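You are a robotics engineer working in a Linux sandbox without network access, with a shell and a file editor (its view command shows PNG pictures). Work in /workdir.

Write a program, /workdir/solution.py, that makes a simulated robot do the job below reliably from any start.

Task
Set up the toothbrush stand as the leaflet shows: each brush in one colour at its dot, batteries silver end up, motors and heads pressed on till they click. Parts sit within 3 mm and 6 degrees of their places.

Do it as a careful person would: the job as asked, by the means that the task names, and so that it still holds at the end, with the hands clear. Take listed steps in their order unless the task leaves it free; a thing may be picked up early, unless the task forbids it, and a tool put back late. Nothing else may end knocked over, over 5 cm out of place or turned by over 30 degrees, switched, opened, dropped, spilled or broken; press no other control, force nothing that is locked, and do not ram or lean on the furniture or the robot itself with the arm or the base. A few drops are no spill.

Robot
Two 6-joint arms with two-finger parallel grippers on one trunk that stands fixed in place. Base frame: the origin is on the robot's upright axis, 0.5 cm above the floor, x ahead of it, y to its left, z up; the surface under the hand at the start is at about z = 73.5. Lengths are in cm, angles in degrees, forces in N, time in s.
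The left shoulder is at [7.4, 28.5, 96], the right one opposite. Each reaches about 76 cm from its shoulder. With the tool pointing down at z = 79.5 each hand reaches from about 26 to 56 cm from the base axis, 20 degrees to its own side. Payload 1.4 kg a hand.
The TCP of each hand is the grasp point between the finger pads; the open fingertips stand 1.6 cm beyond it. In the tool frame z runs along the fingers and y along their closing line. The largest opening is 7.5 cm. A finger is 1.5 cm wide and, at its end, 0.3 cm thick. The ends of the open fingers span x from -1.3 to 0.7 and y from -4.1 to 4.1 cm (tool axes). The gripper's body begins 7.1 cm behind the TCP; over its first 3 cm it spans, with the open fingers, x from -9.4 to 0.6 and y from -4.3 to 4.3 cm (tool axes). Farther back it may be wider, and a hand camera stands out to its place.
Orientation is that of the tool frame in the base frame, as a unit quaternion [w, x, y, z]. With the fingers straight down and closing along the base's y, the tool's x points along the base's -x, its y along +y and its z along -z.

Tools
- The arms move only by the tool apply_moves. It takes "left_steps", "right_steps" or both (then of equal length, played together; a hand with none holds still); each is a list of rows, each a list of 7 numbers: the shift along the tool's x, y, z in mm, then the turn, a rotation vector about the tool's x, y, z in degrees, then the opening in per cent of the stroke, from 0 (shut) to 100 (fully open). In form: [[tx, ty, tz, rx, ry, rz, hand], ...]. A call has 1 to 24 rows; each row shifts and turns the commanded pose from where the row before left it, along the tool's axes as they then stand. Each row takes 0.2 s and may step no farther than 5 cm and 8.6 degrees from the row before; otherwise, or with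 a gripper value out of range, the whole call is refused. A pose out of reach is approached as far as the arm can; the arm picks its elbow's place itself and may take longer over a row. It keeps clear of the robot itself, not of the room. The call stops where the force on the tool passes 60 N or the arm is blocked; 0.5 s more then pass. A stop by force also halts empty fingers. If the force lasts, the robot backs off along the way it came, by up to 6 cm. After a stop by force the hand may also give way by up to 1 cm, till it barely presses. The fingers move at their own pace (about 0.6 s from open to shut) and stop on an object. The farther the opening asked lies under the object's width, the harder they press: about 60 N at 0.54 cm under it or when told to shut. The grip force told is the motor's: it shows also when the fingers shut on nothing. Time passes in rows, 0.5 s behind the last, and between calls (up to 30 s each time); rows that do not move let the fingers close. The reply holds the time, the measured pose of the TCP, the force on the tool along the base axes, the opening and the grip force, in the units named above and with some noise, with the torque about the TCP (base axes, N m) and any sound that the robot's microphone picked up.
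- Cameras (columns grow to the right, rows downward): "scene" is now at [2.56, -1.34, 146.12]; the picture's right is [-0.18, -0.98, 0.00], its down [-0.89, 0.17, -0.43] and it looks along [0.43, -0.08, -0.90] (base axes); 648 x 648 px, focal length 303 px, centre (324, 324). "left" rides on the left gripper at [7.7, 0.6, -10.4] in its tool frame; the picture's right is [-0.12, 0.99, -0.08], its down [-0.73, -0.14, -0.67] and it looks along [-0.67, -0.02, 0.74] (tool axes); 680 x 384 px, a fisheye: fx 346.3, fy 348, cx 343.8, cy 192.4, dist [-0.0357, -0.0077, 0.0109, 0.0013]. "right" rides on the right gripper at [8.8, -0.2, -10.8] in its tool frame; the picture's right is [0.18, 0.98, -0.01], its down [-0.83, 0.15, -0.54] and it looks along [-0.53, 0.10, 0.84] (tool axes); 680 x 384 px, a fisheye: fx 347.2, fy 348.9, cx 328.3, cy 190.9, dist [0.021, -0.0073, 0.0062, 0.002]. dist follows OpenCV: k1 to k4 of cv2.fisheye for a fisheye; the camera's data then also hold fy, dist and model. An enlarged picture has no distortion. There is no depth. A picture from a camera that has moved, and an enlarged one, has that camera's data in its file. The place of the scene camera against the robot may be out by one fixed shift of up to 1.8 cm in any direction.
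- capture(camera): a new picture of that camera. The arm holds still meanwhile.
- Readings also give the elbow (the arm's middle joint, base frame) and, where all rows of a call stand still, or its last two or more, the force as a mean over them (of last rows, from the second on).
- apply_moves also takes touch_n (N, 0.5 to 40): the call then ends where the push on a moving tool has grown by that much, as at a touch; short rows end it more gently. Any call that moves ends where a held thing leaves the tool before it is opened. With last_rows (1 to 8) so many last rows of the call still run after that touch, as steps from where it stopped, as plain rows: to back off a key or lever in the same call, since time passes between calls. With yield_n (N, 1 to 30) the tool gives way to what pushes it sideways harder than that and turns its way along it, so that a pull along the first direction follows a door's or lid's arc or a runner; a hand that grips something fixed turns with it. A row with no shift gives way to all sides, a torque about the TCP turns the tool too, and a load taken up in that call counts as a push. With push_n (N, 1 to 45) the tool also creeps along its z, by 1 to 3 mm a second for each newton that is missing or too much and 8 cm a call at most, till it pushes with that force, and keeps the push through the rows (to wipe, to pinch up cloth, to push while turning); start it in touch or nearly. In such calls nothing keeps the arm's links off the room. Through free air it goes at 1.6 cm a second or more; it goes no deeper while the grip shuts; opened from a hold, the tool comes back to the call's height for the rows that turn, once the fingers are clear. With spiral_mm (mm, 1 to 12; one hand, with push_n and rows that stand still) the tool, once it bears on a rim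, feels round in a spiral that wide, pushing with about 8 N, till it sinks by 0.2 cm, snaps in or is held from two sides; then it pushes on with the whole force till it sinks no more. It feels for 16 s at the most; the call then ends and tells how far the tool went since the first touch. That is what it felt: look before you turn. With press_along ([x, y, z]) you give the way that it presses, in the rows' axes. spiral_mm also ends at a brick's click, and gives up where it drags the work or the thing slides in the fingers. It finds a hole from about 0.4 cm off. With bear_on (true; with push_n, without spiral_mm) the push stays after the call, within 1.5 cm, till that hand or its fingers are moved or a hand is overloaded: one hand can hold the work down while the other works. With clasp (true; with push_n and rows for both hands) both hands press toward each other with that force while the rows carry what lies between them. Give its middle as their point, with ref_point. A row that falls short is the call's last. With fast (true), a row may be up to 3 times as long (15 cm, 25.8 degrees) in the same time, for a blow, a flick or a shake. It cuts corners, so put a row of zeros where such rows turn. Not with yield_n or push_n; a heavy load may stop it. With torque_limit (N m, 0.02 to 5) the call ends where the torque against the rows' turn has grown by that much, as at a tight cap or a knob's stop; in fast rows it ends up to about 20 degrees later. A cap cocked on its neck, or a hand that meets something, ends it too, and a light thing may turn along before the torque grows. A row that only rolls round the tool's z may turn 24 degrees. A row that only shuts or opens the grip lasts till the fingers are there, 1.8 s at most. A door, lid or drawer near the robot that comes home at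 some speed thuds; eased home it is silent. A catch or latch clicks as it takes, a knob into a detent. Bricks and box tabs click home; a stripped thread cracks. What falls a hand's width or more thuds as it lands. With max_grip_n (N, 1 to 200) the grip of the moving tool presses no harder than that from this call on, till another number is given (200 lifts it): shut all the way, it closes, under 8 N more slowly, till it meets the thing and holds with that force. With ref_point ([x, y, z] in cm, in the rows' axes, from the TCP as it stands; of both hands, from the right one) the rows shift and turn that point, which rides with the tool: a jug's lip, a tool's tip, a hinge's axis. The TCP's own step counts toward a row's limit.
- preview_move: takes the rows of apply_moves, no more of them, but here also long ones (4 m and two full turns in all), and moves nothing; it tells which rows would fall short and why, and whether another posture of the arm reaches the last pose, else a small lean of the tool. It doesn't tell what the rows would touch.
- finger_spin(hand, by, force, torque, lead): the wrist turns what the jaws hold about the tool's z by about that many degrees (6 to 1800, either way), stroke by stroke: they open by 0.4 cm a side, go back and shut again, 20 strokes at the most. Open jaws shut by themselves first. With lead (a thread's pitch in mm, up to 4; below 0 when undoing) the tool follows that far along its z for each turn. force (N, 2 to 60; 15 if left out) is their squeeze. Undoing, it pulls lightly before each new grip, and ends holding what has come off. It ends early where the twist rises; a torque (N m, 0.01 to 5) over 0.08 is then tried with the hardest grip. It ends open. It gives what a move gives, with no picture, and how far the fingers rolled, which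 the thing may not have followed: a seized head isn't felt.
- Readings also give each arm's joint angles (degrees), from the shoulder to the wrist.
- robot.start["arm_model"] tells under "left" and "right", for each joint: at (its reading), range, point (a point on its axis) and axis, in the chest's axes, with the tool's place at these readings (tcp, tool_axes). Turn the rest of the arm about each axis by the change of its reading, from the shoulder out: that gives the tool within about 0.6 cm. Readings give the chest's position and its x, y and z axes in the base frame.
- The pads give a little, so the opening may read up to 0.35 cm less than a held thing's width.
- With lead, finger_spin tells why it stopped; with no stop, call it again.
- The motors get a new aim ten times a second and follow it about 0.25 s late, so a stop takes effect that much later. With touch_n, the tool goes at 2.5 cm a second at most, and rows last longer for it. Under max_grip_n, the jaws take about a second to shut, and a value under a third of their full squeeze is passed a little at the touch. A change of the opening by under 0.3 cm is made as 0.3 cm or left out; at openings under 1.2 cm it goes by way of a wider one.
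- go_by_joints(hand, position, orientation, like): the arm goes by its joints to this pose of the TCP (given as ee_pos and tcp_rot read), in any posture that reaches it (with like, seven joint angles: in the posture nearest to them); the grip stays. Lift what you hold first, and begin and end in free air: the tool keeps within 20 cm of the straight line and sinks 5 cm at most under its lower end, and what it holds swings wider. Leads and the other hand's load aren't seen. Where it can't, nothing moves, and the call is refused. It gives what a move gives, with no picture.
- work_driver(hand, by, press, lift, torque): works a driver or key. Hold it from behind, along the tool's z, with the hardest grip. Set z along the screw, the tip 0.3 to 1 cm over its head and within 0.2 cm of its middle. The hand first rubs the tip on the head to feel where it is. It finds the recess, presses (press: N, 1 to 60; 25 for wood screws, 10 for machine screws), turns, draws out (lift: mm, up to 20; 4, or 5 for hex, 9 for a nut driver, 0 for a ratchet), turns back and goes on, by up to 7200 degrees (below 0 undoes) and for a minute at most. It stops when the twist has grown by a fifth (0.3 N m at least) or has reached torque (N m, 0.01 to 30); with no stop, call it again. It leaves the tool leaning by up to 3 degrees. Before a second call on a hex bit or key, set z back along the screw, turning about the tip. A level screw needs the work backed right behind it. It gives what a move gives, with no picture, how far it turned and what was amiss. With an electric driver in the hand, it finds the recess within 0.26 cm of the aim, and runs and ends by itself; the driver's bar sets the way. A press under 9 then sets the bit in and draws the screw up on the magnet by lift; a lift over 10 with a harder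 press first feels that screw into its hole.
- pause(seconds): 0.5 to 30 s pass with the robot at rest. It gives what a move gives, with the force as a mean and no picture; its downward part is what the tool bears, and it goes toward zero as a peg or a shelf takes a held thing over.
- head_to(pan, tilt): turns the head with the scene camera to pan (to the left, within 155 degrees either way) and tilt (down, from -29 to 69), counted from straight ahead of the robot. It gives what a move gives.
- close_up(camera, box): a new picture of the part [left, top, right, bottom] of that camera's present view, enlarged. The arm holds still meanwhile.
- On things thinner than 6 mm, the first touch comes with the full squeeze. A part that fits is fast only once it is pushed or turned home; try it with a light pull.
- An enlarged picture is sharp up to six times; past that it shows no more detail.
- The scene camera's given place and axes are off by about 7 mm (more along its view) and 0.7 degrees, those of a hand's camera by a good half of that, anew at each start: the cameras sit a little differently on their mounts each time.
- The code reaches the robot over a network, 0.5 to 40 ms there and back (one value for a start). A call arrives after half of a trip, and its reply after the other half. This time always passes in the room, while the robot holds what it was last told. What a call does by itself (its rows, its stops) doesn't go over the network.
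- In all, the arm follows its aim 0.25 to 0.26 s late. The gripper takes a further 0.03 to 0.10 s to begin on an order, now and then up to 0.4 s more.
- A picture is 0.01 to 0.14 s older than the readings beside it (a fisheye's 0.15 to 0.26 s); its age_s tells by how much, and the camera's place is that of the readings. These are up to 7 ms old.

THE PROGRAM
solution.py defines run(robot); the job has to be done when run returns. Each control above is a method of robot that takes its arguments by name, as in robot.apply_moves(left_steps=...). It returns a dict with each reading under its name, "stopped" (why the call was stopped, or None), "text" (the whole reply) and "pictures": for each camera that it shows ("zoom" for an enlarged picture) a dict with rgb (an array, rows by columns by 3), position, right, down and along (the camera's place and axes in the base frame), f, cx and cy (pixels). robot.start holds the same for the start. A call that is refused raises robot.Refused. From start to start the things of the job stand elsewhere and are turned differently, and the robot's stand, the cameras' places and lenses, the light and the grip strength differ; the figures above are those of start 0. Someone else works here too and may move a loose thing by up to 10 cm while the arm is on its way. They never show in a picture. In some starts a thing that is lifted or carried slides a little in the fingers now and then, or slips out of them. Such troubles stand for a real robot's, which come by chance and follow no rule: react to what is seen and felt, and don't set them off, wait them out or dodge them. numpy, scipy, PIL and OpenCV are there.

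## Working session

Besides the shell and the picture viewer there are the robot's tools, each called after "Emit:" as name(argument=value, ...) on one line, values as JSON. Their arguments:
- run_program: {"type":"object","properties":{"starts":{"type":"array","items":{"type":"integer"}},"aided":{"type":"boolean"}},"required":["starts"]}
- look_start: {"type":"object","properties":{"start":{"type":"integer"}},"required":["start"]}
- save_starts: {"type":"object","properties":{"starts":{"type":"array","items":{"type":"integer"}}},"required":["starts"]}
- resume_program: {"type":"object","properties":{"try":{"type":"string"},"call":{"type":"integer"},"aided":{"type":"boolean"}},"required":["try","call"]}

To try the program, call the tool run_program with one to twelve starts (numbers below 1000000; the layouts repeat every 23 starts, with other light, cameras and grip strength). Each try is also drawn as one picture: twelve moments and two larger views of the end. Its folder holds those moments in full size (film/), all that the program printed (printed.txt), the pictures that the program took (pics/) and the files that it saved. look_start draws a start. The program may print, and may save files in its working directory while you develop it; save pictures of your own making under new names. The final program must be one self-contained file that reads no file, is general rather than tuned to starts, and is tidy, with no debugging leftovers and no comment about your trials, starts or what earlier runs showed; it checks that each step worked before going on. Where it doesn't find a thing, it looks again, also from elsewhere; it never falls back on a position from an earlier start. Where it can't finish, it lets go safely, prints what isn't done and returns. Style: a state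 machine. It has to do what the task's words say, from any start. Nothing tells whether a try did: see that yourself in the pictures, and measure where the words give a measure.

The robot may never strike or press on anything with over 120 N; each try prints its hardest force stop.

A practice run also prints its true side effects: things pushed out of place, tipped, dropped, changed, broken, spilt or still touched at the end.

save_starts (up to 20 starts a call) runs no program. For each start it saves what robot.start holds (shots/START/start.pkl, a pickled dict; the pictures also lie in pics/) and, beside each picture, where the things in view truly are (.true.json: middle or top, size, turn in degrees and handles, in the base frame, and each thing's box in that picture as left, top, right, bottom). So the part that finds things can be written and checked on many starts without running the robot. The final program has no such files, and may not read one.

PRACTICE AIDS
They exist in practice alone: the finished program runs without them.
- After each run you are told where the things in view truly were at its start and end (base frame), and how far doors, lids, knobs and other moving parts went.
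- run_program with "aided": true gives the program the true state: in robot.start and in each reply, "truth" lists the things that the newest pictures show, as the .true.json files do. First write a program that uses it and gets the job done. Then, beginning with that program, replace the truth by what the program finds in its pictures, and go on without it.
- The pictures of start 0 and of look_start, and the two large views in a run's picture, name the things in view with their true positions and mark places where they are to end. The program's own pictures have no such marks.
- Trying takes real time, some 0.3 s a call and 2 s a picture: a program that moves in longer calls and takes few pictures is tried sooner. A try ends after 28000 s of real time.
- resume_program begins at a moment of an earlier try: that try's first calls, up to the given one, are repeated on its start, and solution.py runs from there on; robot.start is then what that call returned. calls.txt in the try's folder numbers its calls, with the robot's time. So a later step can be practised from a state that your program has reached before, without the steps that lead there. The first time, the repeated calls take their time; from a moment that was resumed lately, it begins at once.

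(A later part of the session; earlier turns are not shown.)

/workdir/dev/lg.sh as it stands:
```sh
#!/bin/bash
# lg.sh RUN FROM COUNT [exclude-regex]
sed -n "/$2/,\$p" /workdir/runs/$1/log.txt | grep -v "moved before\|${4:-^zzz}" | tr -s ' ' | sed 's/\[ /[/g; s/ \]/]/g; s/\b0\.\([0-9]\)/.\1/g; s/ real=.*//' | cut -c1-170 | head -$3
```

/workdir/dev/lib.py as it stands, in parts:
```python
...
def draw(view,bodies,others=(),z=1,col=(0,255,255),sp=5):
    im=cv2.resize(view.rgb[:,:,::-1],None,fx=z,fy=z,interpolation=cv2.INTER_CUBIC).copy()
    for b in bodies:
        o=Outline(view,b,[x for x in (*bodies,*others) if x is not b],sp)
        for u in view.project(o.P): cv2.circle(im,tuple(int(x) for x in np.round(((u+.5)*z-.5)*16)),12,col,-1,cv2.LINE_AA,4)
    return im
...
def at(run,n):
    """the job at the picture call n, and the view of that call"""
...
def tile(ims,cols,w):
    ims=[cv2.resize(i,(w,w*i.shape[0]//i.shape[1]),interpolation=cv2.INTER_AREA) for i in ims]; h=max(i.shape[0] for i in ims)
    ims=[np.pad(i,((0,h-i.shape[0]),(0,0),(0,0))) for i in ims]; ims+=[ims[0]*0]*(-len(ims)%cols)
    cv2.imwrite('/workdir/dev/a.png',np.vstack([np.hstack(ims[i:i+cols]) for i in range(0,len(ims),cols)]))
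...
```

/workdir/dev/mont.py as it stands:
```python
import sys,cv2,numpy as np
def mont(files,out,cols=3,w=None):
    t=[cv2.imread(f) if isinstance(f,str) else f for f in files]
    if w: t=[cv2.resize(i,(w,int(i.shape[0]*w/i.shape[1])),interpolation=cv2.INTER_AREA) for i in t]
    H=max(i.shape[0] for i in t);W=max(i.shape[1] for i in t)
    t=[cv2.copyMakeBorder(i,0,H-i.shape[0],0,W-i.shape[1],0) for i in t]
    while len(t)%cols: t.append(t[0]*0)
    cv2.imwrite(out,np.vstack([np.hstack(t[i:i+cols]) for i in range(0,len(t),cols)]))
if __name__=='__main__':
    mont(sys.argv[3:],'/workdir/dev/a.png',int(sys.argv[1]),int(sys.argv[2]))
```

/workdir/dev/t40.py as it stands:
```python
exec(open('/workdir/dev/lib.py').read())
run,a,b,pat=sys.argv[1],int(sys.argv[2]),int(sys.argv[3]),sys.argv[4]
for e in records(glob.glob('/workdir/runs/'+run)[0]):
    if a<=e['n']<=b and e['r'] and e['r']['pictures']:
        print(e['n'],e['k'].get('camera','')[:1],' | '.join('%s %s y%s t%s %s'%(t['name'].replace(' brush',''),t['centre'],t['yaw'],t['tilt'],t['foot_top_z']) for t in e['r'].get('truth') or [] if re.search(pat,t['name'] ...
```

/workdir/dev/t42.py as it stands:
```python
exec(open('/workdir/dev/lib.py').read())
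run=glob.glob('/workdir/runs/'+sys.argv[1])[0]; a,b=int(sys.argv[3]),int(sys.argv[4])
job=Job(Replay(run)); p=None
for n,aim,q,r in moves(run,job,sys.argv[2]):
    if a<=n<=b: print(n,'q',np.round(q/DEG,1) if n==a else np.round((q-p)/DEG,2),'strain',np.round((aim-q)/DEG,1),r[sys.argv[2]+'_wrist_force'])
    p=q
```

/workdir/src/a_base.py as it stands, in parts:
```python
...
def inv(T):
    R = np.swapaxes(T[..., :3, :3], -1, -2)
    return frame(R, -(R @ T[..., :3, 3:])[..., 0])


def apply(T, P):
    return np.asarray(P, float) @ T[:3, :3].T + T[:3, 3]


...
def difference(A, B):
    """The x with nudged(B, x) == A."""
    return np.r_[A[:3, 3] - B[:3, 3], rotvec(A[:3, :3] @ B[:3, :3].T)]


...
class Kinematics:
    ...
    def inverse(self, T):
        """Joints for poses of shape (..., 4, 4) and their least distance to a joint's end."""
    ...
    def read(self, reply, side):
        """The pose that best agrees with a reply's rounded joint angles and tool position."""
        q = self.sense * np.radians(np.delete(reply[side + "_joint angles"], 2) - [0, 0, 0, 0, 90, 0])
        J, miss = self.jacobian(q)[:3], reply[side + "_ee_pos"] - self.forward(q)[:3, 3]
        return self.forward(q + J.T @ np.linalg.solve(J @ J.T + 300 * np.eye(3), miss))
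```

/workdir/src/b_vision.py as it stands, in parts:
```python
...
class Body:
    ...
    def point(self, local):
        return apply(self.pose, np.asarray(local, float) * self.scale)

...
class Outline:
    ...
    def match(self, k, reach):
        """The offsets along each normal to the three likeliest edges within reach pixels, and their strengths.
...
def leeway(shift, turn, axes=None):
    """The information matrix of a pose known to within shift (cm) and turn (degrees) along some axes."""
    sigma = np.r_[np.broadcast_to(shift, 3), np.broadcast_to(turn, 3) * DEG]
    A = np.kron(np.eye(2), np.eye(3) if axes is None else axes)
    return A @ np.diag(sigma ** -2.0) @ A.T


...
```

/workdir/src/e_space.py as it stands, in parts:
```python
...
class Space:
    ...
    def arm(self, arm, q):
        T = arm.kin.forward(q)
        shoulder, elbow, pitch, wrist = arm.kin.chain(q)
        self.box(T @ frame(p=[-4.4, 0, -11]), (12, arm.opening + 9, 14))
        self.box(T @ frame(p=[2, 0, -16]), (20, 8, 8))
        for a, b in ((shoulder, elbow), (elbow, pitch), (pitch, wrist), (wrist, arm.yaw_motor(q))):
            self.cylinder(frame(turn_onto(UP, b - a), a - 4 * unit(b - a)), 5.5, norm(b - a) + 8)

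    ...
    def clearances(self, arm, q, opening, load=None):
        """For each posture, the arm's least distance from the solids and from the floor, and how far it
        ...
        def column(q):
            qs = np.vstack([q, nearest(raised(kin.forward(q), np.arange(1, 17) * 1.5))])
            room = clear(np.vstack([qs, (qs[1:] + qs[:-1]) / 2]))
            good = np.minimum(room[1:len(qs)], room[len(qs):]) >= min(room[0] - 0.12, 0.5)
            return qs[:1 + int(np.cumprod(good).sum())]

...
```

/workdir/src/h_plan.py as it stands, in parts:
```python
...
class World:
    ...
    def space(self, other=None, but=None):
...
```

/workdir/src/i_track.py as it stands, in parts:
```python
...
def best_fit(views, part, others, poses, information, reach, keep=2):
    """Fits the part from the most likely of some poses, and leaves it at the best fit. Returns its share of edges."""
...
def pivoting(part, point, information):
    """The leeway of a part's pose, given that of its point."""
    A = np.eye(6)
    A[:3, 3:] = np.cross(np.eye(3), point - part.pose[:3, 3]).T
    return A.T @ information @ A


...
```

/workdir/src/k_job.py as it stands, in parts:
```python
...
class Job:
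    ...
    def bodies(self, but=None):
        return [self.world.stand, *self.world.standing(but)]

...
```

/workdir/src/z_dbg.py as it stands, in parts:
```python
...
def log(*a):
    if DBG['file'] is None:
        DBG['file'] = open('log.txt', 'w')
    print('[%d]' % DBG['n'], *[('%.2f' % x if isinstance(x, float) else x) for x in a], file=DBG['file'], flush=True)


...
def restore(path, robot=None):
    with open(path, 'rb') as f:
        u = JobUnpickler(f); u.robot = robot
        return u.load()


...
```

View /workdir/dev/a.png

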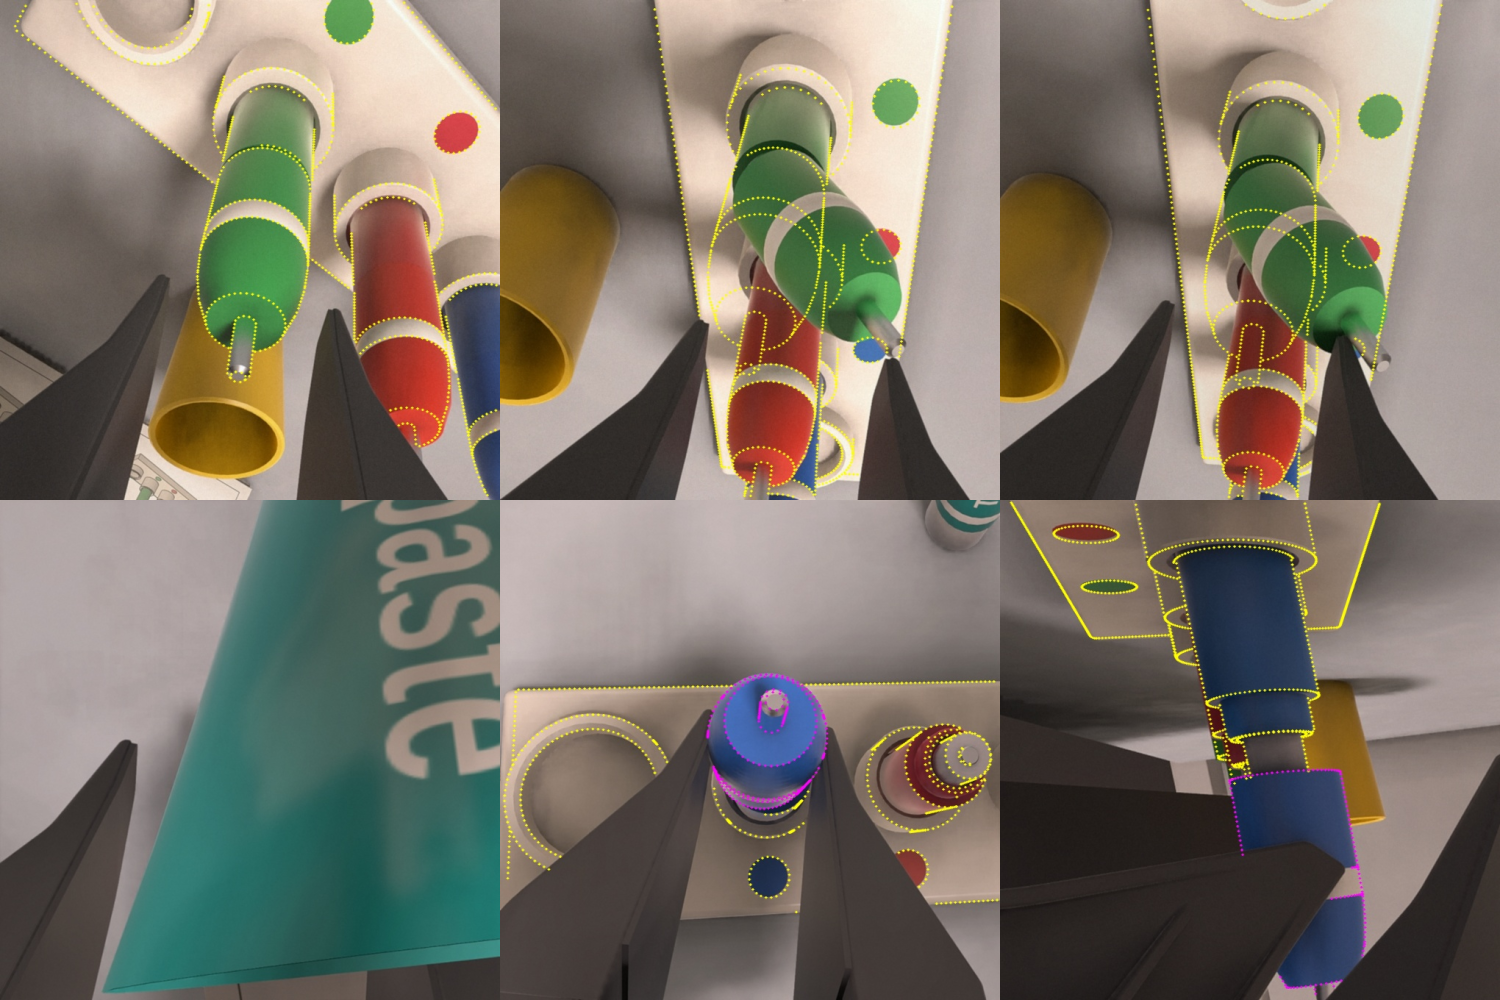

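```bash
cd /workdir && cat > dev/t43.py <<'E'
exec(open('/workdir/dev/lib.py').read())
ims=[]
for a in sys.argv[1:]:
    run,ns=a.split(':')
    for n in map(int,ns.split(',')):
        job,v=at(run,n); arm=v.arm; p=arm.held; pinch=job.leg.pinch
        ims.append(draw(v,[p],job.bodies()))
        tool=v.tool; point=apply(tool,pinch)
        s=best_fit([v],p,job.bodies(),[tool@arm.hold],lambda p:pivoting(p, point, leeway([0.2, 0.06, 0.2], [1, 4, 1], tool[:3, :3])),0.3)
        print(n,s,difference(inv(tool)@p.pose,arm.hold)/U); ims.append(draw(v,[p],job.bodies()))
tile(ims,4,400)
E
python3 dev/t43.py 019_start14:513 019_start0:1139; cat src/e_space.py
```

```text
513 0.5251396648044693 [-0.17  0.39  0.24 -2.67 -2.29  2.27]
1139 0.5039164490861618 [-0.25 -0.13  0.62  0.42 -1.92 -0.38]


# -------------------------------------------------------------- free space

FAR = 3.5       # clearances over this aren't told apart
TALLEST = 12    # no loose part is taller


def raised(T, height):
    """The tool's pose that much higher. Close to the robot's shelf it also swerves forward, to pass it."""
    x, y, z = np.moveaxis(T[..., :3, 3], -1, 0)
    swerve = np.clip(height - 2.0, 0, np.maximum(23.5 - x, 0)) * (np.abs(y) < 46) * (z < 90)
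    return shifted(T, np.stack([swerve, 0 * swerve, height + 0 * swerve], -1))


class Space:
    """What an arm has to keep clear of: a floor, and boxes and cylinders."""

    def __init__(self, floor, other=None):
        self.floor, self.solids, self.sides = floor, [], (-50, 50)
        self.box(shifted(SHELF[0], -1.2 * UP), np.add(SHELF[1], 2.4))
        self.cylinder(frame(p=[0, 0, 60]), 4, 80)
        for y in (-30, 30):
            self.cylinder(frame(p=[6, y, 89]), 6, 10)
        if other:
            self.arm(other, other.posture)

    def box(self, foot, size):
        self.add(foot, np.array(size) / 2, False)

    def cylinder(self, foot, radius, height):
        self.add(foot, np.array([radius, radius, height / 2]), True)

    def add(self, foot, half, rounded):
        middle = foot @ frame(p=half * UP)
        self.solids.append((middle, half, rounded, np.abs(middle[:3, :3]) @ half + FAR))

    def part(self, part):
        for low, high, r in part.scale * np.array(part.kind.tiers):
            self.cylinder(part.pose @ frame(p=low * UP), r, high - low)

    def arm(self, arm, q):
        T = arm.kin.forward(q)
        shoulder, elbow, pitch, wrist = arm.kin.chain(q)
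        self.box(T @ frame(p=[-4.4, 0, -11]), (12, arm.opening + 9, 14))
        self.box(T @ frame(p=[2, 0, -16]), (20, 8, 8))
        for a, b in ((shoulder, elbow), (elbow, pitch), (pitch, wrist), (wrist, arm.yaw_motor(q))):
            self.cylinder(frame(turn_onto(UP, b - a), a - 4 * unit(b - a)), 5.5, norm(b - a) + 8)

    def distances(self, P, r):
        """How far balls, with centres P and radii r, are from the solids."""
        x, y, z = np.ascontiguousarray(P.T)
        least = np.full(len(P), FAR)
        for middle, half, rounded, reach in self.solids:
            c = middle[:3, 3]
            i = np.flatnonzero(np.abs(y - c[1]) < reach[1] + r)
            i = i[(np.abs(x[i] - c[0]) < reach[0] + r[i]) & (np.abs(z[i] - c[2]) < reach[2] + r[i])]
            if len(i):
                d = np.abs((P[i] - c) @ middle[:3, :3])
                d = np.c_[np.hypot(d[:, 0], d[:, 1]), d[:, 2]] - half[1:] if rounded else d - half
                away = np.linalg.norm(np.maximum(d, 0), axis=1) + np.minimum(d.max(1), 0)
                least[i] = np.minimum(least[i], away - r[i])
        return least

    def clearances(self, arm, q, opening, load=None):
        """For each posture, the arm's least distance from the solids and from the floor, and how far it
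        sticks out past the sides of the space that is known to be free of walls."""
        centres, radii = arm.balls(q, opening, load)
        least = self.distances(centres.reshape(-1, 3), np.tile(radii, len(q))).reshape(len(q), -1).min(1)
        shoulder, elbow = arm.kin.chain(q)[:2]
        camera, upper = (arm.kin.forward(q) @ arm.mount)[:, :3, 3] - shoulder, unit(elbow - shoulder)
        own = np.linalg.norm(camera - np.maximum((camera * upper).sum(1), 0)[:, None] * upper, axis=1) - 7
        beyond = (np.maximum(self.sides[0] - centres[..., 1], centres[..., 1] - self.sides[1]) + radii).max(1)
        return np.minimum(least, own), (centres[..., 2] - radii).min(1) - self.floor, beyond

    def clearance(self, arm, q, opening, load=None):
        return np.minimum(*self.clearances(arm, q, opening, load)[:2])

    def route(self, arm, goal):
        """Postures that take the arm and its load to the goal: straight up, across, and straight down."""
        load = apply(arm.hold, arm.held.skin()) if arm.held else None
        opening = arm.opening if arm.held else max(arm.gap, arm.opening)
        start, kin, chance = arm.posture, arm.kin, np.random.default_rng(1)

        def clear(q, headroom=0.0):
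            solids, floor, _ = self.clearances(arm, q, opening, load)
            return np.minimum(solids, floor - headroom)

        def nearest(T):
            q = kin.inverse(T)[0]
            return np.clip(q, kin.low + np.array([2, 2, 14, 2, 2, 2]) * DEG, kin.high - 2 * DEG)

        def column(q):
            qs = np.vstack([q, nearest(raised(kin.forward(q), np.arange(1, 17) * 1.5))])
            room = clear(np.vstack([qs, (qs[1:] + qs[:-1]) / 2]))
            good = np.minimum(room[1:len(qs)], room[len(qs):]) >= min(room[0] - 0.12, 0.5)
            return qs[:1 + int(np.cumprod(good).sum())]

        ends = [column(start), column(goal)]
        # An empty hand crosses above all loose things if it can, since one of them may have been moved.
        far = norm((kin.forward(goal) - arm.pose)[:2, 3]) > 4
        headroom = TALLEST - 1 if far and not arm.held else 0
        for need, height, extra in ((2.0, headroom, 20), (2.0, 0, 60), (1.0, 0, 100), (0.4, 0, 150)):
            mix = chance.uniform(-0.3, 1.3, (extra, 1)).clip(0, 1)
            spread = chance.uniform([-14, -14, 0], [14, 14, 24], (extra, 3)) * chance.uniform(0.2, 1, (extra, 1))
            vias = nearest(shifted(kin.forward(start + mix * (goal - start)), spread))
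            vias[::5, 1:5] = np.radians([-5, 90, 65, 0])
            path = cheapest_path(*ends, vias, lambda q: clear(q, height) - need)
            if path is not None:
                return path
        return None


def cheapest_path(first, last, vias, room):
    """Postures from the foot of one free chain of postures to the foot of another, by any vias, keeping room >= 0."""
    nodes = np.vstack([first, last, vias])
    spots, index = nodes * [35, 35, 28, 20, 16, 9], np.arange(len(nodes))
    runs = spots - spots[:, None]
    cost = np.linalg.norm(runs, axis=2) + 1e-6
    chain = np.r_[np.zeros(len(first)), np.ones(len(last)), 2 + np.arange(len(vias))]
    known = (np.abs(index[:, None] - index) == 1) & (chain[:, None] == chain)
    free = room(nodes) >= 0
    graph = np.where(known, 0.7 * cost, (cost + 2) * (free[:, None] & free))
    for _ in range(150):
        before = dijkstra(graph, indices=0, return_predecessors=True)[1]
        if before[len(first)] < 0:
            break
        path = [len(first)]
        while path[0]:
            path.insert(0, before[path[0]])
        for a, b in zip(path, path[1:]):
            share = np.linspace(0, 1, 3 + int(cost[a, b]))[:, None]
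            rooms = np.zeros(1) if known[a, b] else room(nodes[a] + share * (nodes[b] - nodes[a]))
            if rooms.min() < -0.05:
                worst = (spots[a] + share[rooms.argmin()] * runs[a, b] - spots)[:, None]
                along = np.clip((worst * runs).sum(2) / cost ** 2, 0, 1)[..., None]
                graph[(np.linalg.norm(worst - along * runs, axis=2) < 0.5 - 1.5 * rooms.min()) & ~known] = 0
                break
            known[a, b] = True
        else:
            return nodes[path[1:]]
    return None
```

View /workdir/dev/a.png

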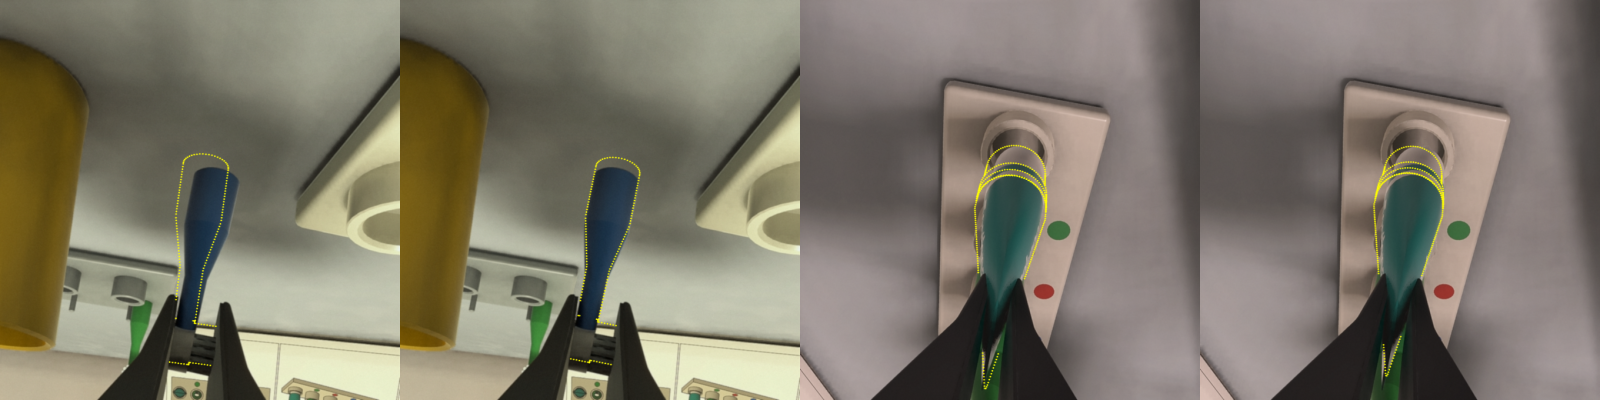

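```bash
cd /workdir && cat > dev/legs.py <<'E'
import sys,re,glob
def legs(run):
    out=[]; cur=None
    for l in open(run+'/log.txt'):
        m=re.match(r'\[(\d+)\] leg (.*) (left|right) cost (\S+) g (\S+) \S+ (\S+)',l)
        if m:
            name=m[2].split(); name=(name[0][0] if len(name)>1 else '')+name[-1][:2].upper()
            new=dict(n=m[1],name=name,arm=m[3][0],g=round(float(m[5])),sock=m[6],s='')
            if cur and cur['name']==name and not cur['s']: new['n']=cur['n']; out.pop()
            cur=new; out.append(cur)
        elif cur:
            for k,c in (('grasp miss','g'),('poised','a'),('seen at','I'),('set down','D'),('snap','*'),('thud','#'),('TROUBLE','!'),('astray','~'),('== SEARCH','S'),('Traceback','X')):
                if k in l: cur['s']+=c
    return out
for g in sys.argv[1:]:
    for run in sorted(glob.glob('/workdir/runs/'+g+'*'),key=lambda r:int(r.split('start')[1])):
        print(run.split('/')[-1],' '.join('%s:%s%s%d%s'%(c['n'],c['name'],c['arm'],c['g'],re.sub(r'(.)\1{2,}',lambda m:m[1]+str(len(m[0])),c['s'])[:24]) for c in legs(run)))
E
python3 dev/legs.py 019; sed -n '/def slid/,$p' src/g_find.py
```

```text
019_start0 61:bHAl10gaaI 99:rHAr10ga4I 149:gHAl20ga3I 189:BAr5gga4I 234:BAr-25ga3I 278:BAr10!S 297:BAr10ga4I 342:bMOr-45ga3Ia5Ia5Ia5Ia5Ia5Ia5Ia5 773:bMOr-45D 782:bMOr5gaI* 817:rMOl-40gD 836:rMOl10ga3I* 883:gMOl-40g3D 909:gMOl20gaaI* 956:bHEr10ga3I* 1017:rHEr10gaaI* 1067:gHEr10ga3I* 1117:TUr10g3 1140:TUr-3a4Ia4IaaIa4Ia4Ia4Ia4IaI! 1338:TUr-6D 1346:TUr10gg 1365:TUr-2a5IaaIa3Ia4IaaIaaIa3Ia4I 1558:TUr-5D!S 1578:BEr-10gaaI 1613:TUr80gD 1632:TUr85gD 1655:TUr-90gg 1683:TUr-121D 1691:TUr-60ggD 1712:TUr40gaI
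019_start6 64:bHAl10ga5I 117:rHAl10ga5I 177:gHAl20gaaI 217:BAr25gaaI 259:BAr30gaaI 306:BAr25gaaI 341:bMOl-45!S 357:bMOl-50gaaI 395:bMOl10g3* 425:rMOl-45gaaI 468:rMOr15gg* 497:gMOl60ga4I 558:gMOr10g3! 579:gMOr10g3! 613:gMOr10g3! 636:gMOr15g* 661:bHEr10ggD 681:bHEl25gaI* 720:rHEr30gaaI 760:rHEr25gg* 785:gHEr20gga3I* 846:TUr30ggaIa4I 909:BEl35ga3I
019_start10 61:bHAl10ga4IaaIa4IaaI 160:rHAl10gaaI 195:gHAl15g3aI 234:BAr15gaaI 270:BAr30ga3I 312:BAr30gaaI 347:bMOl70ga3I 386:bMOl10g* 406:rMOl55gaaI 443:rMOl10g* 458:gMOl10ga3I* 505:bHEr10gD 528:bHEl10gaI* 569:rHEr25ga3I!S 625:gHEr25ga5I#!S 698:BEl10gD 716:rHEl-90
019_start14 61:bHAl10gaIa4IaaI 129:rHAl20g3a3I 174:gHAl15ga3I 214:BAl25gaI 245:BAl20ga3I 292:BAr25ga4I 337:bMOl10gaaI* 377:rMOl-45ggaaI 419:rMOl10g* 434:gMOl60gaaI 470:gMOl10gg* 491:bHEr40g3 513:bHEr27D!S 532:rHEr30ggD 556:rHEl20ggaaI* 609:gHEr40ggD!S 648:gHEl20gaaI*
def slid(part, eye, ray, level=60):
    """The part's pose with its middle brought onto a line of sight; a rise counts level times as much as a level shift."""
    steep = ray * [1, 1, level]
    return shifted(part.pose, eye + ray * ((part.middle - eye) @ steep) / (ray @ steep) - part.middle)


class Patch:
    """The pixels of one colour around a line of sight, as seen square on."""
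    HALF = 40

    def __init__(self, view, colour, point, width):
        self.eye, self.axes = view.eye, turn_onto(UP, point - view.eye)
        self.step = width / norm(point - view.eye) / (2 * self.HALF)
        ticks = np.arange(-self.HALF, self.HALF + 1) * self.step
        grid = np.stack([*np.meshgrid(ticks, ticks), np.ones((len(ticks),) * 2)], -1)
        uv = view.project(view.eye + grid @ self.axes.T).astype(np.float32)
        self.mask, faint, seen = (cv2.remap(m.view(np.uint8), uv, None, cv2.INTER_NEAREST)
                                  for m in (*colour_masks(view, colour), open_map(view)))
        self.seen = seen | self.mask
        self.faint = cv2.morphologyEx(faint & self.seen, cv2.MORPH_CLOSE, np.ones((3, 3)))

    def lay(self, part, slack):
        """Slides the part, nearly level, by up to slack cells, to cover the colour best. Returns the overlap, 0 to 1."""
        image = np.zeros_like(self.mask)
        lumps = [((part.point(P) - self.eye) @ self.axes, paint) for s in part.shapes for P, paint in s.lumps]
        for P, paint in sorted(lumps, key=lambda lump: -lump[0][:, 2].mean()):
            outline = cv2.convexHull(np.int32(16 * (P[:, :2] / P[:, 2:] / self.step + self.HALF)))
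            cv2.fillConvexPoly(image, outline, int(paint), shift=4)
        image = image[slack:-slack, slack:-slack]
        own = np.uint8(image == PAINT_ID[part.colour])
        rim = cv2.dilate(np.uint8(image > 0), np.ones((7, 7))) - own
        hit, spill, shown = (cv2.matchTemplate(a, b, cv2.TM_CCORR)
                             for a, b in ((self.faint, own), (self.mask, rim), (self.seen, own)))
        overlap = hit / (np.maximum(shown, 0.75 * own.sum()) + spill + 4)
        row, column = np.unravel_index(overlap.argmax(), overlap.shape)
        now = (part.middle - self.eye) @ self.axes
        part.pose = slid(part, self.eye, self.axes @ (now / now[2] + self.step * np.array([column - slack, row - slack, 0])))
        return float(overlap.max())


def resting(part, sideways, upward=0.1):
    """The leeway of a part that rests on a level top."""
    return leeway([sideways, sideways, upward], [0.3, 0.3, 15]) if part.upright else leeway([sideways, sideways, upward], [2, 2, 10])


def glimpses(view, colour, stand, others, on_table):
    """The parts of one colour that a view seems to show, each with a merit from 0 to 1."""
    table, scale, found = stand.pose[2, 3], stand.scale, []
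    for pixels in sorted(blobs(colour_masks(view, colour)[0]), key=len, reverse=True)[:25]:
        uv = pixels.mean(0)
        for kind in KINDS_OF[colour]:
            point = view.on_level(uv, table + kind.patch)
            size = len(pixels) * view.pixel_size(point) ** 2 / (2 * kind.radius * kind.length)
            if not (0.08 < size < 2.2 and view.rays(uv)[2] < -0.3 and on_table(point)):
                continue
            part, patch = Part(kind, colour, None, scale), Patch(view, colour, point, 2.1 * kind.length)
            foot = table + scale * HOLDER_TOP * (kind is HEAD)
            spot = view.on_level(uv, foot + scale * kind.patch) * [1, 1, 0] + foot * UP
            for poses in ([frame(about(2, a * DEG), spot) for a in range(0, 180, 20 if kind is TUBE else 180)],
                          [lying(part, view.on_level(uv, table + scale * kind.radius), a * DEG) for a in range(0, 360, 24)]):
                part, tries = copy.copy(part), []
                for part.pose in poses:
                    tries.append((patch.lay(part, 12), part.pose))
                part.pose = max(tries, key=lambda t: t[0])[1]
                overlap = patch.lay(part, 3)
                if overlap > 0.5:
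                    fit = Fit().loosen(part, resting(part, 0.5)).watch([view], [part], others)
                    found.append((overlap * fit.solve(narrowing(view, point, 0.55, 3)).share(part), part))
                    part.share, part.overlap = fit.share(part), overlap  #DBG
    return found


LEAFLET_WIDTH, LEAFLET_LEAN = 44, 36 * DEG


def find_leaflet(views, stand):
    """The middle of the leaflet's foot, with x pointing behind it: a long bright edge on the table with print over it."""
    cell, half, heights = 0.5, 110, (0, 6, 13, 20)
    ticks = np.arange(-half, half + 1) * cell
    plane = np.stack([*np.meshgrid(ticks, ticks), np.zeros((len(ticks),) * 2)], -1) + stand.pose[:3, 3]
    sums, counts = np.zeros((2, len(heights) + 1, *plane.shape[:2]), np.float32)
    for view in views:
        light = tone(view.level(1).mean(2))
        ink = cv2.morphologyEx(light, cv2.MORPH_BLACKHAT, np.ones((9, 9))) > 0.12
        ink = np.minimum(cv2.GaussianBlur(np.float32(ink), (0, 0), view.f[0] / 30) * 7, 1)
        usable = np.uint8(open_map(view) & (cv2.erode(view.rgb.min(2), np.ones((9, 9))) < 235))
        for i, height in enumerate(heights):
            uv = view.project(plane + height * UP).astype(np.float32)
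            seen = cv2.erode(cv2.remap(usable, uv, None, cv2.INTER_NEAREST), np.ones((5, 5)))
            flat = cv2.remap(ink if i else light, uv, None, cv2.INTER_LINEAR)
            if i:
                sums[i + 1], counts[i + 1] = sums[i + 1] + flat * seen, counts[i + 1] + seen
            else:
                slope = np.array(np.gradient(cv2.GaussianBlur(flat, (0, 0), 1.0))[::-1])
                sums[:2], counts[:2] = sums[:2] + seen * slope / (np.hypot(*slope) + 0.03), counts[:2] + seen
    maps = sums / (counts + 1)
    maps[:2, (np.abs(stand.local(plane)[..., :2]) < (17, 9)).all(2)] = 0
    best = (0.08, None)
    for course in np.arange(-80, 81, 1.5) * DEG:
        T = frame(about(2, course), stand.pose[:3, 3])
        at = np.float32((plane - T[:3, 3]) @ T[:2, :3].T / cell + half)
        turned = [cv2.blur(cv2.remap(m, at, None, cv2.INTER_LINEAR), (1, int(LEAFLET_WIDTH / cell))) for m in maps]
        printed = [np.roll(m, -round(h * math.tan(LEAFLET_LEAN) / cell), 1) for m, h in zip(turned[2:], heights[1:])]
        score = (turned[0] * T[0, 0] + turned[1] * T[1, 0]) * np.prod(np.abs(printed), 0) ** (1 / len(printed))
        score[np.abs(ticks) < 28, :half + int(6 / cell)] = 0
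        row, column = np.unravel_index(score.argmax(), score.shape)
        best = max(best, (score.max(), T @ frame(p=[ticks[column], ticks[row], 0])), key=lambda found: found[0])
    log('leaflet', best[0], None if best[1] is None else (best[1][:2, 3], bearing(best[1][:, 0]) / DEG))  #DBG
    return best[1]


def shows(view, part, others):
    """Whether the part's colour is where it should be in a view: True, False, or None if the view can't tell."""
    points = part.point(np.outer(part.kind.patch * np.array([0.5, 0.8, 1.2, 1.5]), UP))
    uv, away = view.project(points), np.linalg.norm(points - view.eye, axis=1)
    if not view.inside(uv, 8).all() or view.pixel_size(points[0]) > 0.17 or abs(unit(points[0] - view.eye) @ part.axis) > 0.95:
        return None
    u, v = uv.round().astype(int).T
    if not open_map(view)[v, u].all() or (cast(others, view.eye, unit(points - view.eye))[0] < away).any():
        return None
    r = math.ceil(0.8 / view.pixel_size(points[0]))
    mask = colour_masks(view, part.colour)[1]
    return sum(mask[max(b - r, 0):b + r, max(a - r, 0):a + r].any() for a, b in zip(u, v)) >= 2


def census(views, wanted, known, stand, leaflet, shoulders):
    """Looks in some views for the wanted parts, and sets those that it finds where it finds them."""
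    def on_table(p):
        if leaflet is not None:
            eye, at = apply(inv(leaflet), [view.eye, p])
            before, behind = np.array([eye, at]) @ [1, 0, -math.tan(LEAFLET_LEAN)]
            crossing = eye + (at - eye) * before / (before - behind)
            if at[0] > 0 and before < 0 and abs(crossing[1]) < LEAFLET_WIDTH / 2:
                return False
        return p[0] > -12 and min(norm((p - s)[:2]) for s in shoulders) < 85

    def clash(a, b):
        return norm((a.middle - b.middle)[:2]) < 0.9 * (a.kind.radius + b.kind.radius) + 0.3

    others, groups = [stand, *known], []
    for view, colour in itertools.product(views, {part.colour for part in wanted}):
        if colour not in view.glimpses:
            view.glimpses[colour] = glimpses(view, colour, stand, others, on_table)
        for merit, part in view.glimpses[colour]:
            groups.append((merit - (0.25 if part.upright or part.kind is MOTOR else 0.33), copy.copy(part), view))
    rated = []
    for merit, part, view in groups:
        same = [(m, p, v) for m, p, v in groups if (p.kind, p.colour) == (part.kind, part.colour) and m > 0
                and norm(p.middle - part.middle) < 0.9 + 0.5 * part.kind.radius and p.axis @ part.axis > 0.85]
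        if same and merit >= max(m for m, _, _ in same):
            score = sum(max([m for m, _, w in same if w is v] or [0]) for v in views)
            score -= 0.3 * [shows(v, part, others) for v in views].count(False)
            weights = [m / v.pixel_size(p.middle) ** 2 * unit(p.middle - v.eye)[2] ** 2 for m, p, v in same]
            rated.append((score, part, np.average([p.middle for _, p, _ in same], 0, weights)))
    taken = list(known)
    for score, found, middle in sorted(rated, key=lambda r: -r[0]):
        found.pose = shifted(found.pose, middle - found.middle)
        part = next((p for p in wanted if p not in taken and (p.kind, p.colour) == (found.kind, found.colour)), None)
        free = not any(clash(found, other) for other in taken)
        if score > 0.1 and free: log('census', found, score, found.middle, found.upright, part is not None)  #DBG
        if score > 0.15 and part and free:
            part.pose, part.scale, part.state = found.pose, found.scale, "loose"
            taken.append(part)
```

```bash
cd /workdir && dev/lg.sh 019_start10 "ALIGN blue handle" 120 | grep "poised\|dipped\|seen at\|sunk" | cut -c1-100; dev/lg.sh 019_start14 "ALIGN blue handle" 75 | grep "poised\|dipped\|seen at\|sunk" | cut -c1-100;  python3 dev/t42.py 019_start14 left 78 86; python3 dev/t40.py 019_start14 78 125 'blue brush handle' | awk '{k=$5$6$7$8$9$10; if(k!=p)print; p=k}'
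```

```text
[82] poised [0. -.14] .99 tilt [-1.26 1.36]
[87] poised [-.09 .07] .98 tilt [-1.16 .93]
[95] poised [.02 -.1] .99 tilt [-1.34 1.3]
[98] poised [.02 -0.] .98 tilt [-1.38 1.05]
[99] dipped [-.09 .02 -.53]
[101] seen at [-.09 .07 -.24]
[109] poised [.1 -0.] .72 tilt [-1.25 .72]
[113] poised [-.04 .01] .72 tilt [-.99 .7]
[114] dipped [-.13 .01 -.43]
[116] seen at [-.09 .09 -.27]
[126] poised [.17 -.01] .80 tilt [-1.65 .9]
[130] poised [-.11 -.02] .81 tilt [-1.06 .99]
[135] poised [.1 .04] .81 tilt [-1.5 .78]
[138] poised [.03 .03] .80 tilt [-1.34 .82]
[139] dipped [-.07 .03 -.4]
[141] seen at [-.09 .06 -.25]
[147] poised [.08 -.01] .89 tilt [-1.61 .26]
[150] poised [-.02 -.01] .89 tilt [-1.42 .26]
[151] dipped [-.07 .07 -.35]
[152] dipped [-.07 .06 -.74]
[154] seen at [-.03 .04 -.71]
[155] sunk [-.04 -.04 .08] tilt [.17 -.13] [.61 .13 4.95]
[83] poised [-.05 .01] .82 tilt [-1.22 .63]
[84] dipped [-.1 .04 -.46]
[86] seen at [-.09 .06 -.24]
[92] poised [.1 .04] .72 tilt [-1.26 .74]
[97] poised [-.01 -.17] .72 tilt [-1.02 1.27]
[101] poised [-.02 .12] .72 tilt [-1.02 .61]
[104] poised [.01 -.03] .72 tilt [-1.08 .97]
[105] dipped [-.09 -.04 -.29]
[106] dipped [-.09 -.01 -.66]
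[108] seen at [-.12 .07 -.27]
[116] poised [.19 -.1] .75 tilt [-1.48 .71]
[119] poised [.04 -.05] .75 tilt [-1.23 .61]
[120] dipped [-.01 .04 -.29]
[121] dipped [-.06 .03 -.72]
[123] seen at [-.07 .11 -.35]
[124] sunk [-.05 -.09 .39] tilt [-.05 .45] [-.67 .63 6.43]
79 q [-0.11  0.47  3.33 -6.09 -0.13  0.28] strain [-0.4  0.9  0.7 -0.5 -0.8  0.8] [0.9, 0.1, 2.3]
80 q [ 0.06 -0.   -0.05 -0.18  0.09 -0.06] strain [-0.1  0.1 -0.2  0.2 -0.   0. ] [-1.1, 0.3, -1.0]
81 q [ 0.02  0.02 -0.04  0.37  0.03 -0.1 ] strain [-0.   0.1 -0.2 -0.1  0.1  0. ] [-2.2, 0.0, -0.9]
84 q [ 0.01  2.06  0.01 -0.33 -0.03  0.09] strain [ 0.   1.3 -0.2  0.3  0.1 -0.1] [-1.8, 1.1, 1.2]
78 r blue handle [41.1, 21.3, 84.5] y139.0 t1 [81.0, 88.0]
82 l blue handle [41.7, 21.1, 82.9] y139.0 t1 [79.4, 86.4]
85 l blue handle [41.4, 21.1, 81.7] y139.0 t1 [78.2, 85.1]
91 l blue handle [41.8, 21.1, 82.8] y139.0 t1 [79.3, 86.3]
96 l blue handle [41.7, 20.9, 82.8] y139.0 t1 [79.3, 86.3]
100 l blue handle [41.7, 21.2, 82.8] y139.0 t1 [79.3, 86.3]
103 l blue handle [41.7, 21.0, 82.8] y139.0 t1 [79.3, 86.3]
107 l blue handle [41.4, 21.1, 81.5] y139.0 t1 [78.0, 85.0]
115 l blue handle [41.8, 21.1, 82.8] y139.0 t1 [79.3, 86.4]
116 r blue handle [41.8, 21.0, 82.8] y139.0 t1 [79.3, 86.4]
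118 l blue handle [41.7, 21.1, 82.8] y139.0 t1 [79.3, 86.4]
122 l blue handle [41.4, 21.1, 81.4] y139.0 t1 [77.9, 84.9]
```

```bash
cd /workdir && cat > dev/t44.py <<'E'
exec(open('/workdir/dev/lib.py').read())
for run,n in (('019_start0',1134),('019_start6',858)):
    job=restore('/workdir/runs/%s/ck/ck_%d.pkl'%(run,n)); leg=job.leg; arm=leg.arm; w=job.world
    T=leg.goal@leg.grasp; q=arm.kin.inverse(T)[0][None]; sp=w.space(but=leg.part)
    print([sp.clearances(arm,q,g)[0] for g in (1.1,1.6,2.3,4)])
    h=w.column(2)[-1]
    print(apply(inv(T),h.point([[0,0,0],[0,0,6.36]])), (inv(w.stand.pose)@T)[:3])
E
python3 dev/t44.py; sed -n 1,202p src/a_base.py | grep -n "^def \|^class \|    def " | tr '\n' ';'; sed -n '1,/^class Calibration/p' src/f_see.py; sed -n '1,/^def slid/p' src/g_find.py | tail -22
```

```text
[array([-0.22]), array([0.02]), array([0.36]), array([0.51])]
[[-5.9   0.   -0.12]
 [-6.99  0.   -6.32]] [[ 0.98 -0.   -0.17 12.43]
 [-0.   -1.    0.    0.21]
 [-0.17  0.   -0.98 12.11]]
[array([0.57]), array([0.75]), array([1.01]), array([1.71])]
[[-6.1   0.06  1.46]
 [-9.36  0.06 -4.19]] [[ 0.87 -0.   -0.5  12.95]
 [-0.   -1.    0.    0.22]
 [-0.5  -0.   -0.87 11.96]]
20:def unit(v):;25:def norm(v):;29:def wrap(a):;33:def angle_between(a, b):;37:def rot(v):;41:def rotvec(R):;45:def turn_onto(a, b):;53:def about(axis, angle):;64:def frame(R=None, p=(0, 0, 0)):;71:def inv(T):;76:def apply(T, P):;80:def apply_each(T, P):;85:def shifted(T, d):;89:def nudged(T, x):;94:def difference(A, B):;99:def between(A, B, t):;103:def heading(a):;107:def bearing(v):;111:def leaning(course, lean):;118:class Kinematics:;121:    def __init__(self, model, chest):;143:    def chain(self, q):;148:        def way(a):;157:    def forward(self, q):;162:    def axes(self, q):;171:    def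 jacobian(self, q, point=None):;176:    def inverse(self, T):;198:    def read(self, reply, side):;

# ---------------------------------------------------------- finding things

VIVID = ("red", "green", "blue", "teal", "yellow")
WIDE_STAGES = ((3, 10), (2, 8), (2, 6), (2, 4), (1, 3), (1, 2))


def paint_map(view):
    """For each pixel the vivid paint that it plainly shows, and the one that it may show; 0 stands for none."""
    if view.paints is None:
        tones = cv2.GaussianBlur(tone(LINEAR)[view.rgb], (0, 0), 0.9)
        light = tones.mean(2)
        hue = tones - light[..., None]
        plain = (light > np.percentile(light[::4, ::4], 30)) & (np.linalg.norm(hue, axis=2) < 0.4)
        hue -= np.median(np.vstack([hue[::4, ::4][plain[::4, ::4]], np.zeros(3)]), axis=0)
        ids = np.array([PAINT_ID[c] for c in VIVID])
        likeness = hue @ unit(PAINT_HUE[ids]).T.astype(np.float32)
        best = likeness.argmax(2)
        enough = 0.12 + 0.19 * np.linalg.norm(PAINT_HUE[ids], axis=1)
        view.paints = np.uint8([np.where(likeness.max(2) > share * enough[best], ids[best], 0) for share in (1, 0.45)])
    return view.paints


def blobs(mask, least=12):
    """The pixels (column, row) of each patch in a mask."""
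    _, labels, stats, _ = cv2.connectedComponentsWithStats(mask.astype(np.uint8))
    return [np.argwhere(labels[y:y + h, x:x + w] == i)[:, ::-1] + [x, y]
            for i, (x, y, w, h, area) in enumerate(stats) if i and area >= least]


def find_stand(view):
    """Tries the stand on each pair of coloured dots. Returns how many edges bear out the best try, and the stand."""
    dots, tries = [], []
    for colour in COLOURS:
        for pixels in blobs(paint_map(view)[0] == PAINT_ID[colour]):
            flat = view.on_level(pixels, TABLE + PLATE_TOP)
            small, large = 2 * np.sqrt(np.abs(np.linalg.eigvalsh(np.cov(flat[:, :2].T))))
            if 0.3 < small and large < min(1.25, 2.2 * small):
                dots.append((colour, flat.mean(0)))
    for ((ca, a), (cb, b)), (i, j) in itertools.product(itertools.permutations(dots, 2), ((0, 1), (1, 2), (0, 2))):
        scale = norm(b - a) / (SOCKET_X[j] - SOCKET_X[i])
        if ca != cb and 0.75 < scale < 1.25:
            colours = [next(c for c in COLOURS if c not in (ca, cb))] * 3
            colours[i], colours[j] = ca, cb
            pose = frame(about(2, bearing(b - a)), a) @ frame(p=-scale * np.array([SOCKET_X[i], DOT_Y, PLATE_TOP]))
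            stand = Stand(colours, pose, scale)
            outline = Outline(view, stand, (), 8, 2)
            tries.append((best_shift([outline], 2, 2)[1] * min(len(outline.P), 100), stand))
    given, best = view.pose, (0, None)
    for _, stand in sorted(tries, key=lambda t: -t[0])[:4]:
        fit = Fit().loosen(view, leeway(2, 4)).watch([view], [stand]).solve(WIDE_STAGES)
        merit = (fit.share(stand) - 0.5) * fit.support[id(stand)][0]
        view.pose, best = given, max(best, (merit, stand), key=lambda found: found[0])
    return best


def sight_stand(view, stand, others=(), reach=45):
    """Sets the view's pose by the stand. Returns how well that pins it down, or None where it doesn't."""
    given = view.pose
    if view.inside(view.project(stand.point([[x, 0, top] for x, _, _, top in RINGS]))).sum() >= 3:
        aim_view(view, [stand], others, reach, 3)
        fit = Fit().loosen(view, leeway(2, 6), given).watch([view], [stand], others).solve(WIDE_STAGES)
        log('sight', fit.support[id(stand)], difference(view.pose, given) / np.repeat([1, DEG], 3))  #DBG
        if fit.share(stand) > 0.5 and fit.support[id(stand)][0] > 60:
            return fit.spread(view)
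    view.pose = given
    return None


def fix_mount(arm, views):
    """Finds where the hand's camera really sits, from the fingers in its pictures."""
    found = []
    for view in views:
        seen = View(arm.lens | {"rgb": view.rgb}, view.mount)
        fingers, palm = Body(view.own.shapes[:4], np.eye(4)), Body(view.own.shapes[4:5], np.eye(4))
        aim_view(seen, [fingers], [palm], 30, 3)
        fit = Fit().loosen(seen, leeway(0.4, 0.12), view.mount).watch([seen], [fingers], [palm])
        share = fit.solve(((3, 14), *WIDE_STAGES)).share(fingers)
        found.append((share, difference(seen.pose, view.mount)))
    top = max(share for share, _ in found)
    fix = np.median([x for share, x in found if share > 0.8 * top], axis=0)
    log('mount', arm.side, np.array([share for share, _ in found]), fix / np.repeat([1, DEG], 3))  #DBG
    arm.mount_fix = nudged(arm.mount, fix) @ inv(arm.mount)


def carry(T, point):
    """How a point and its axes move when the frame T shifts (cm) and turns (degrees) along its own axes."""
    R = T[:3, :3]
    return np.block([[R, np.cross(R.T, point - T[:3, 3]).T * DEG], [0 * R, R * DEG]])


class Calibration:
    return view.open


def colour_masks(view, colour):
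    """The pixels that plainly show a colour, and those that may."""
    if colour != "black":
        return paint_map(view) == PAINT_ID[colour]
    if view.dark is None:
        light = cv2.GaussianBlur(tone(LINEAR)[view.rgb.max(2)], (0, 0), 0.9)
        small = cv2.resize(light, None, fx=90 / view.f[0], fy=90 / view.f[0], interpolation=cv2.INTER_AREA)
        ground = cv2.resize(cv2.morphologyEx(small, cv2.MORPH_CLOSE, np.ones((13, 13))), tuple(view.size))
        view.dark = np.array([light < ground - 0.6, light < ground - 0.42]) & (paint_map(view)[0] == 0) & open_map(view)
    return view.dark


def lying(part, middle, course):
    """The pose of a part on its side, with its top pointing along course."""
    R = about(2, course) @ about(1, 90 * DEG) @ about(2, 90 * DEG if part.kind is TUBE else 0)
    return frame(R, middle - part.scale * part.kind.patch * R[:, 2])


def slid(part, eye, ray, level=60):
```

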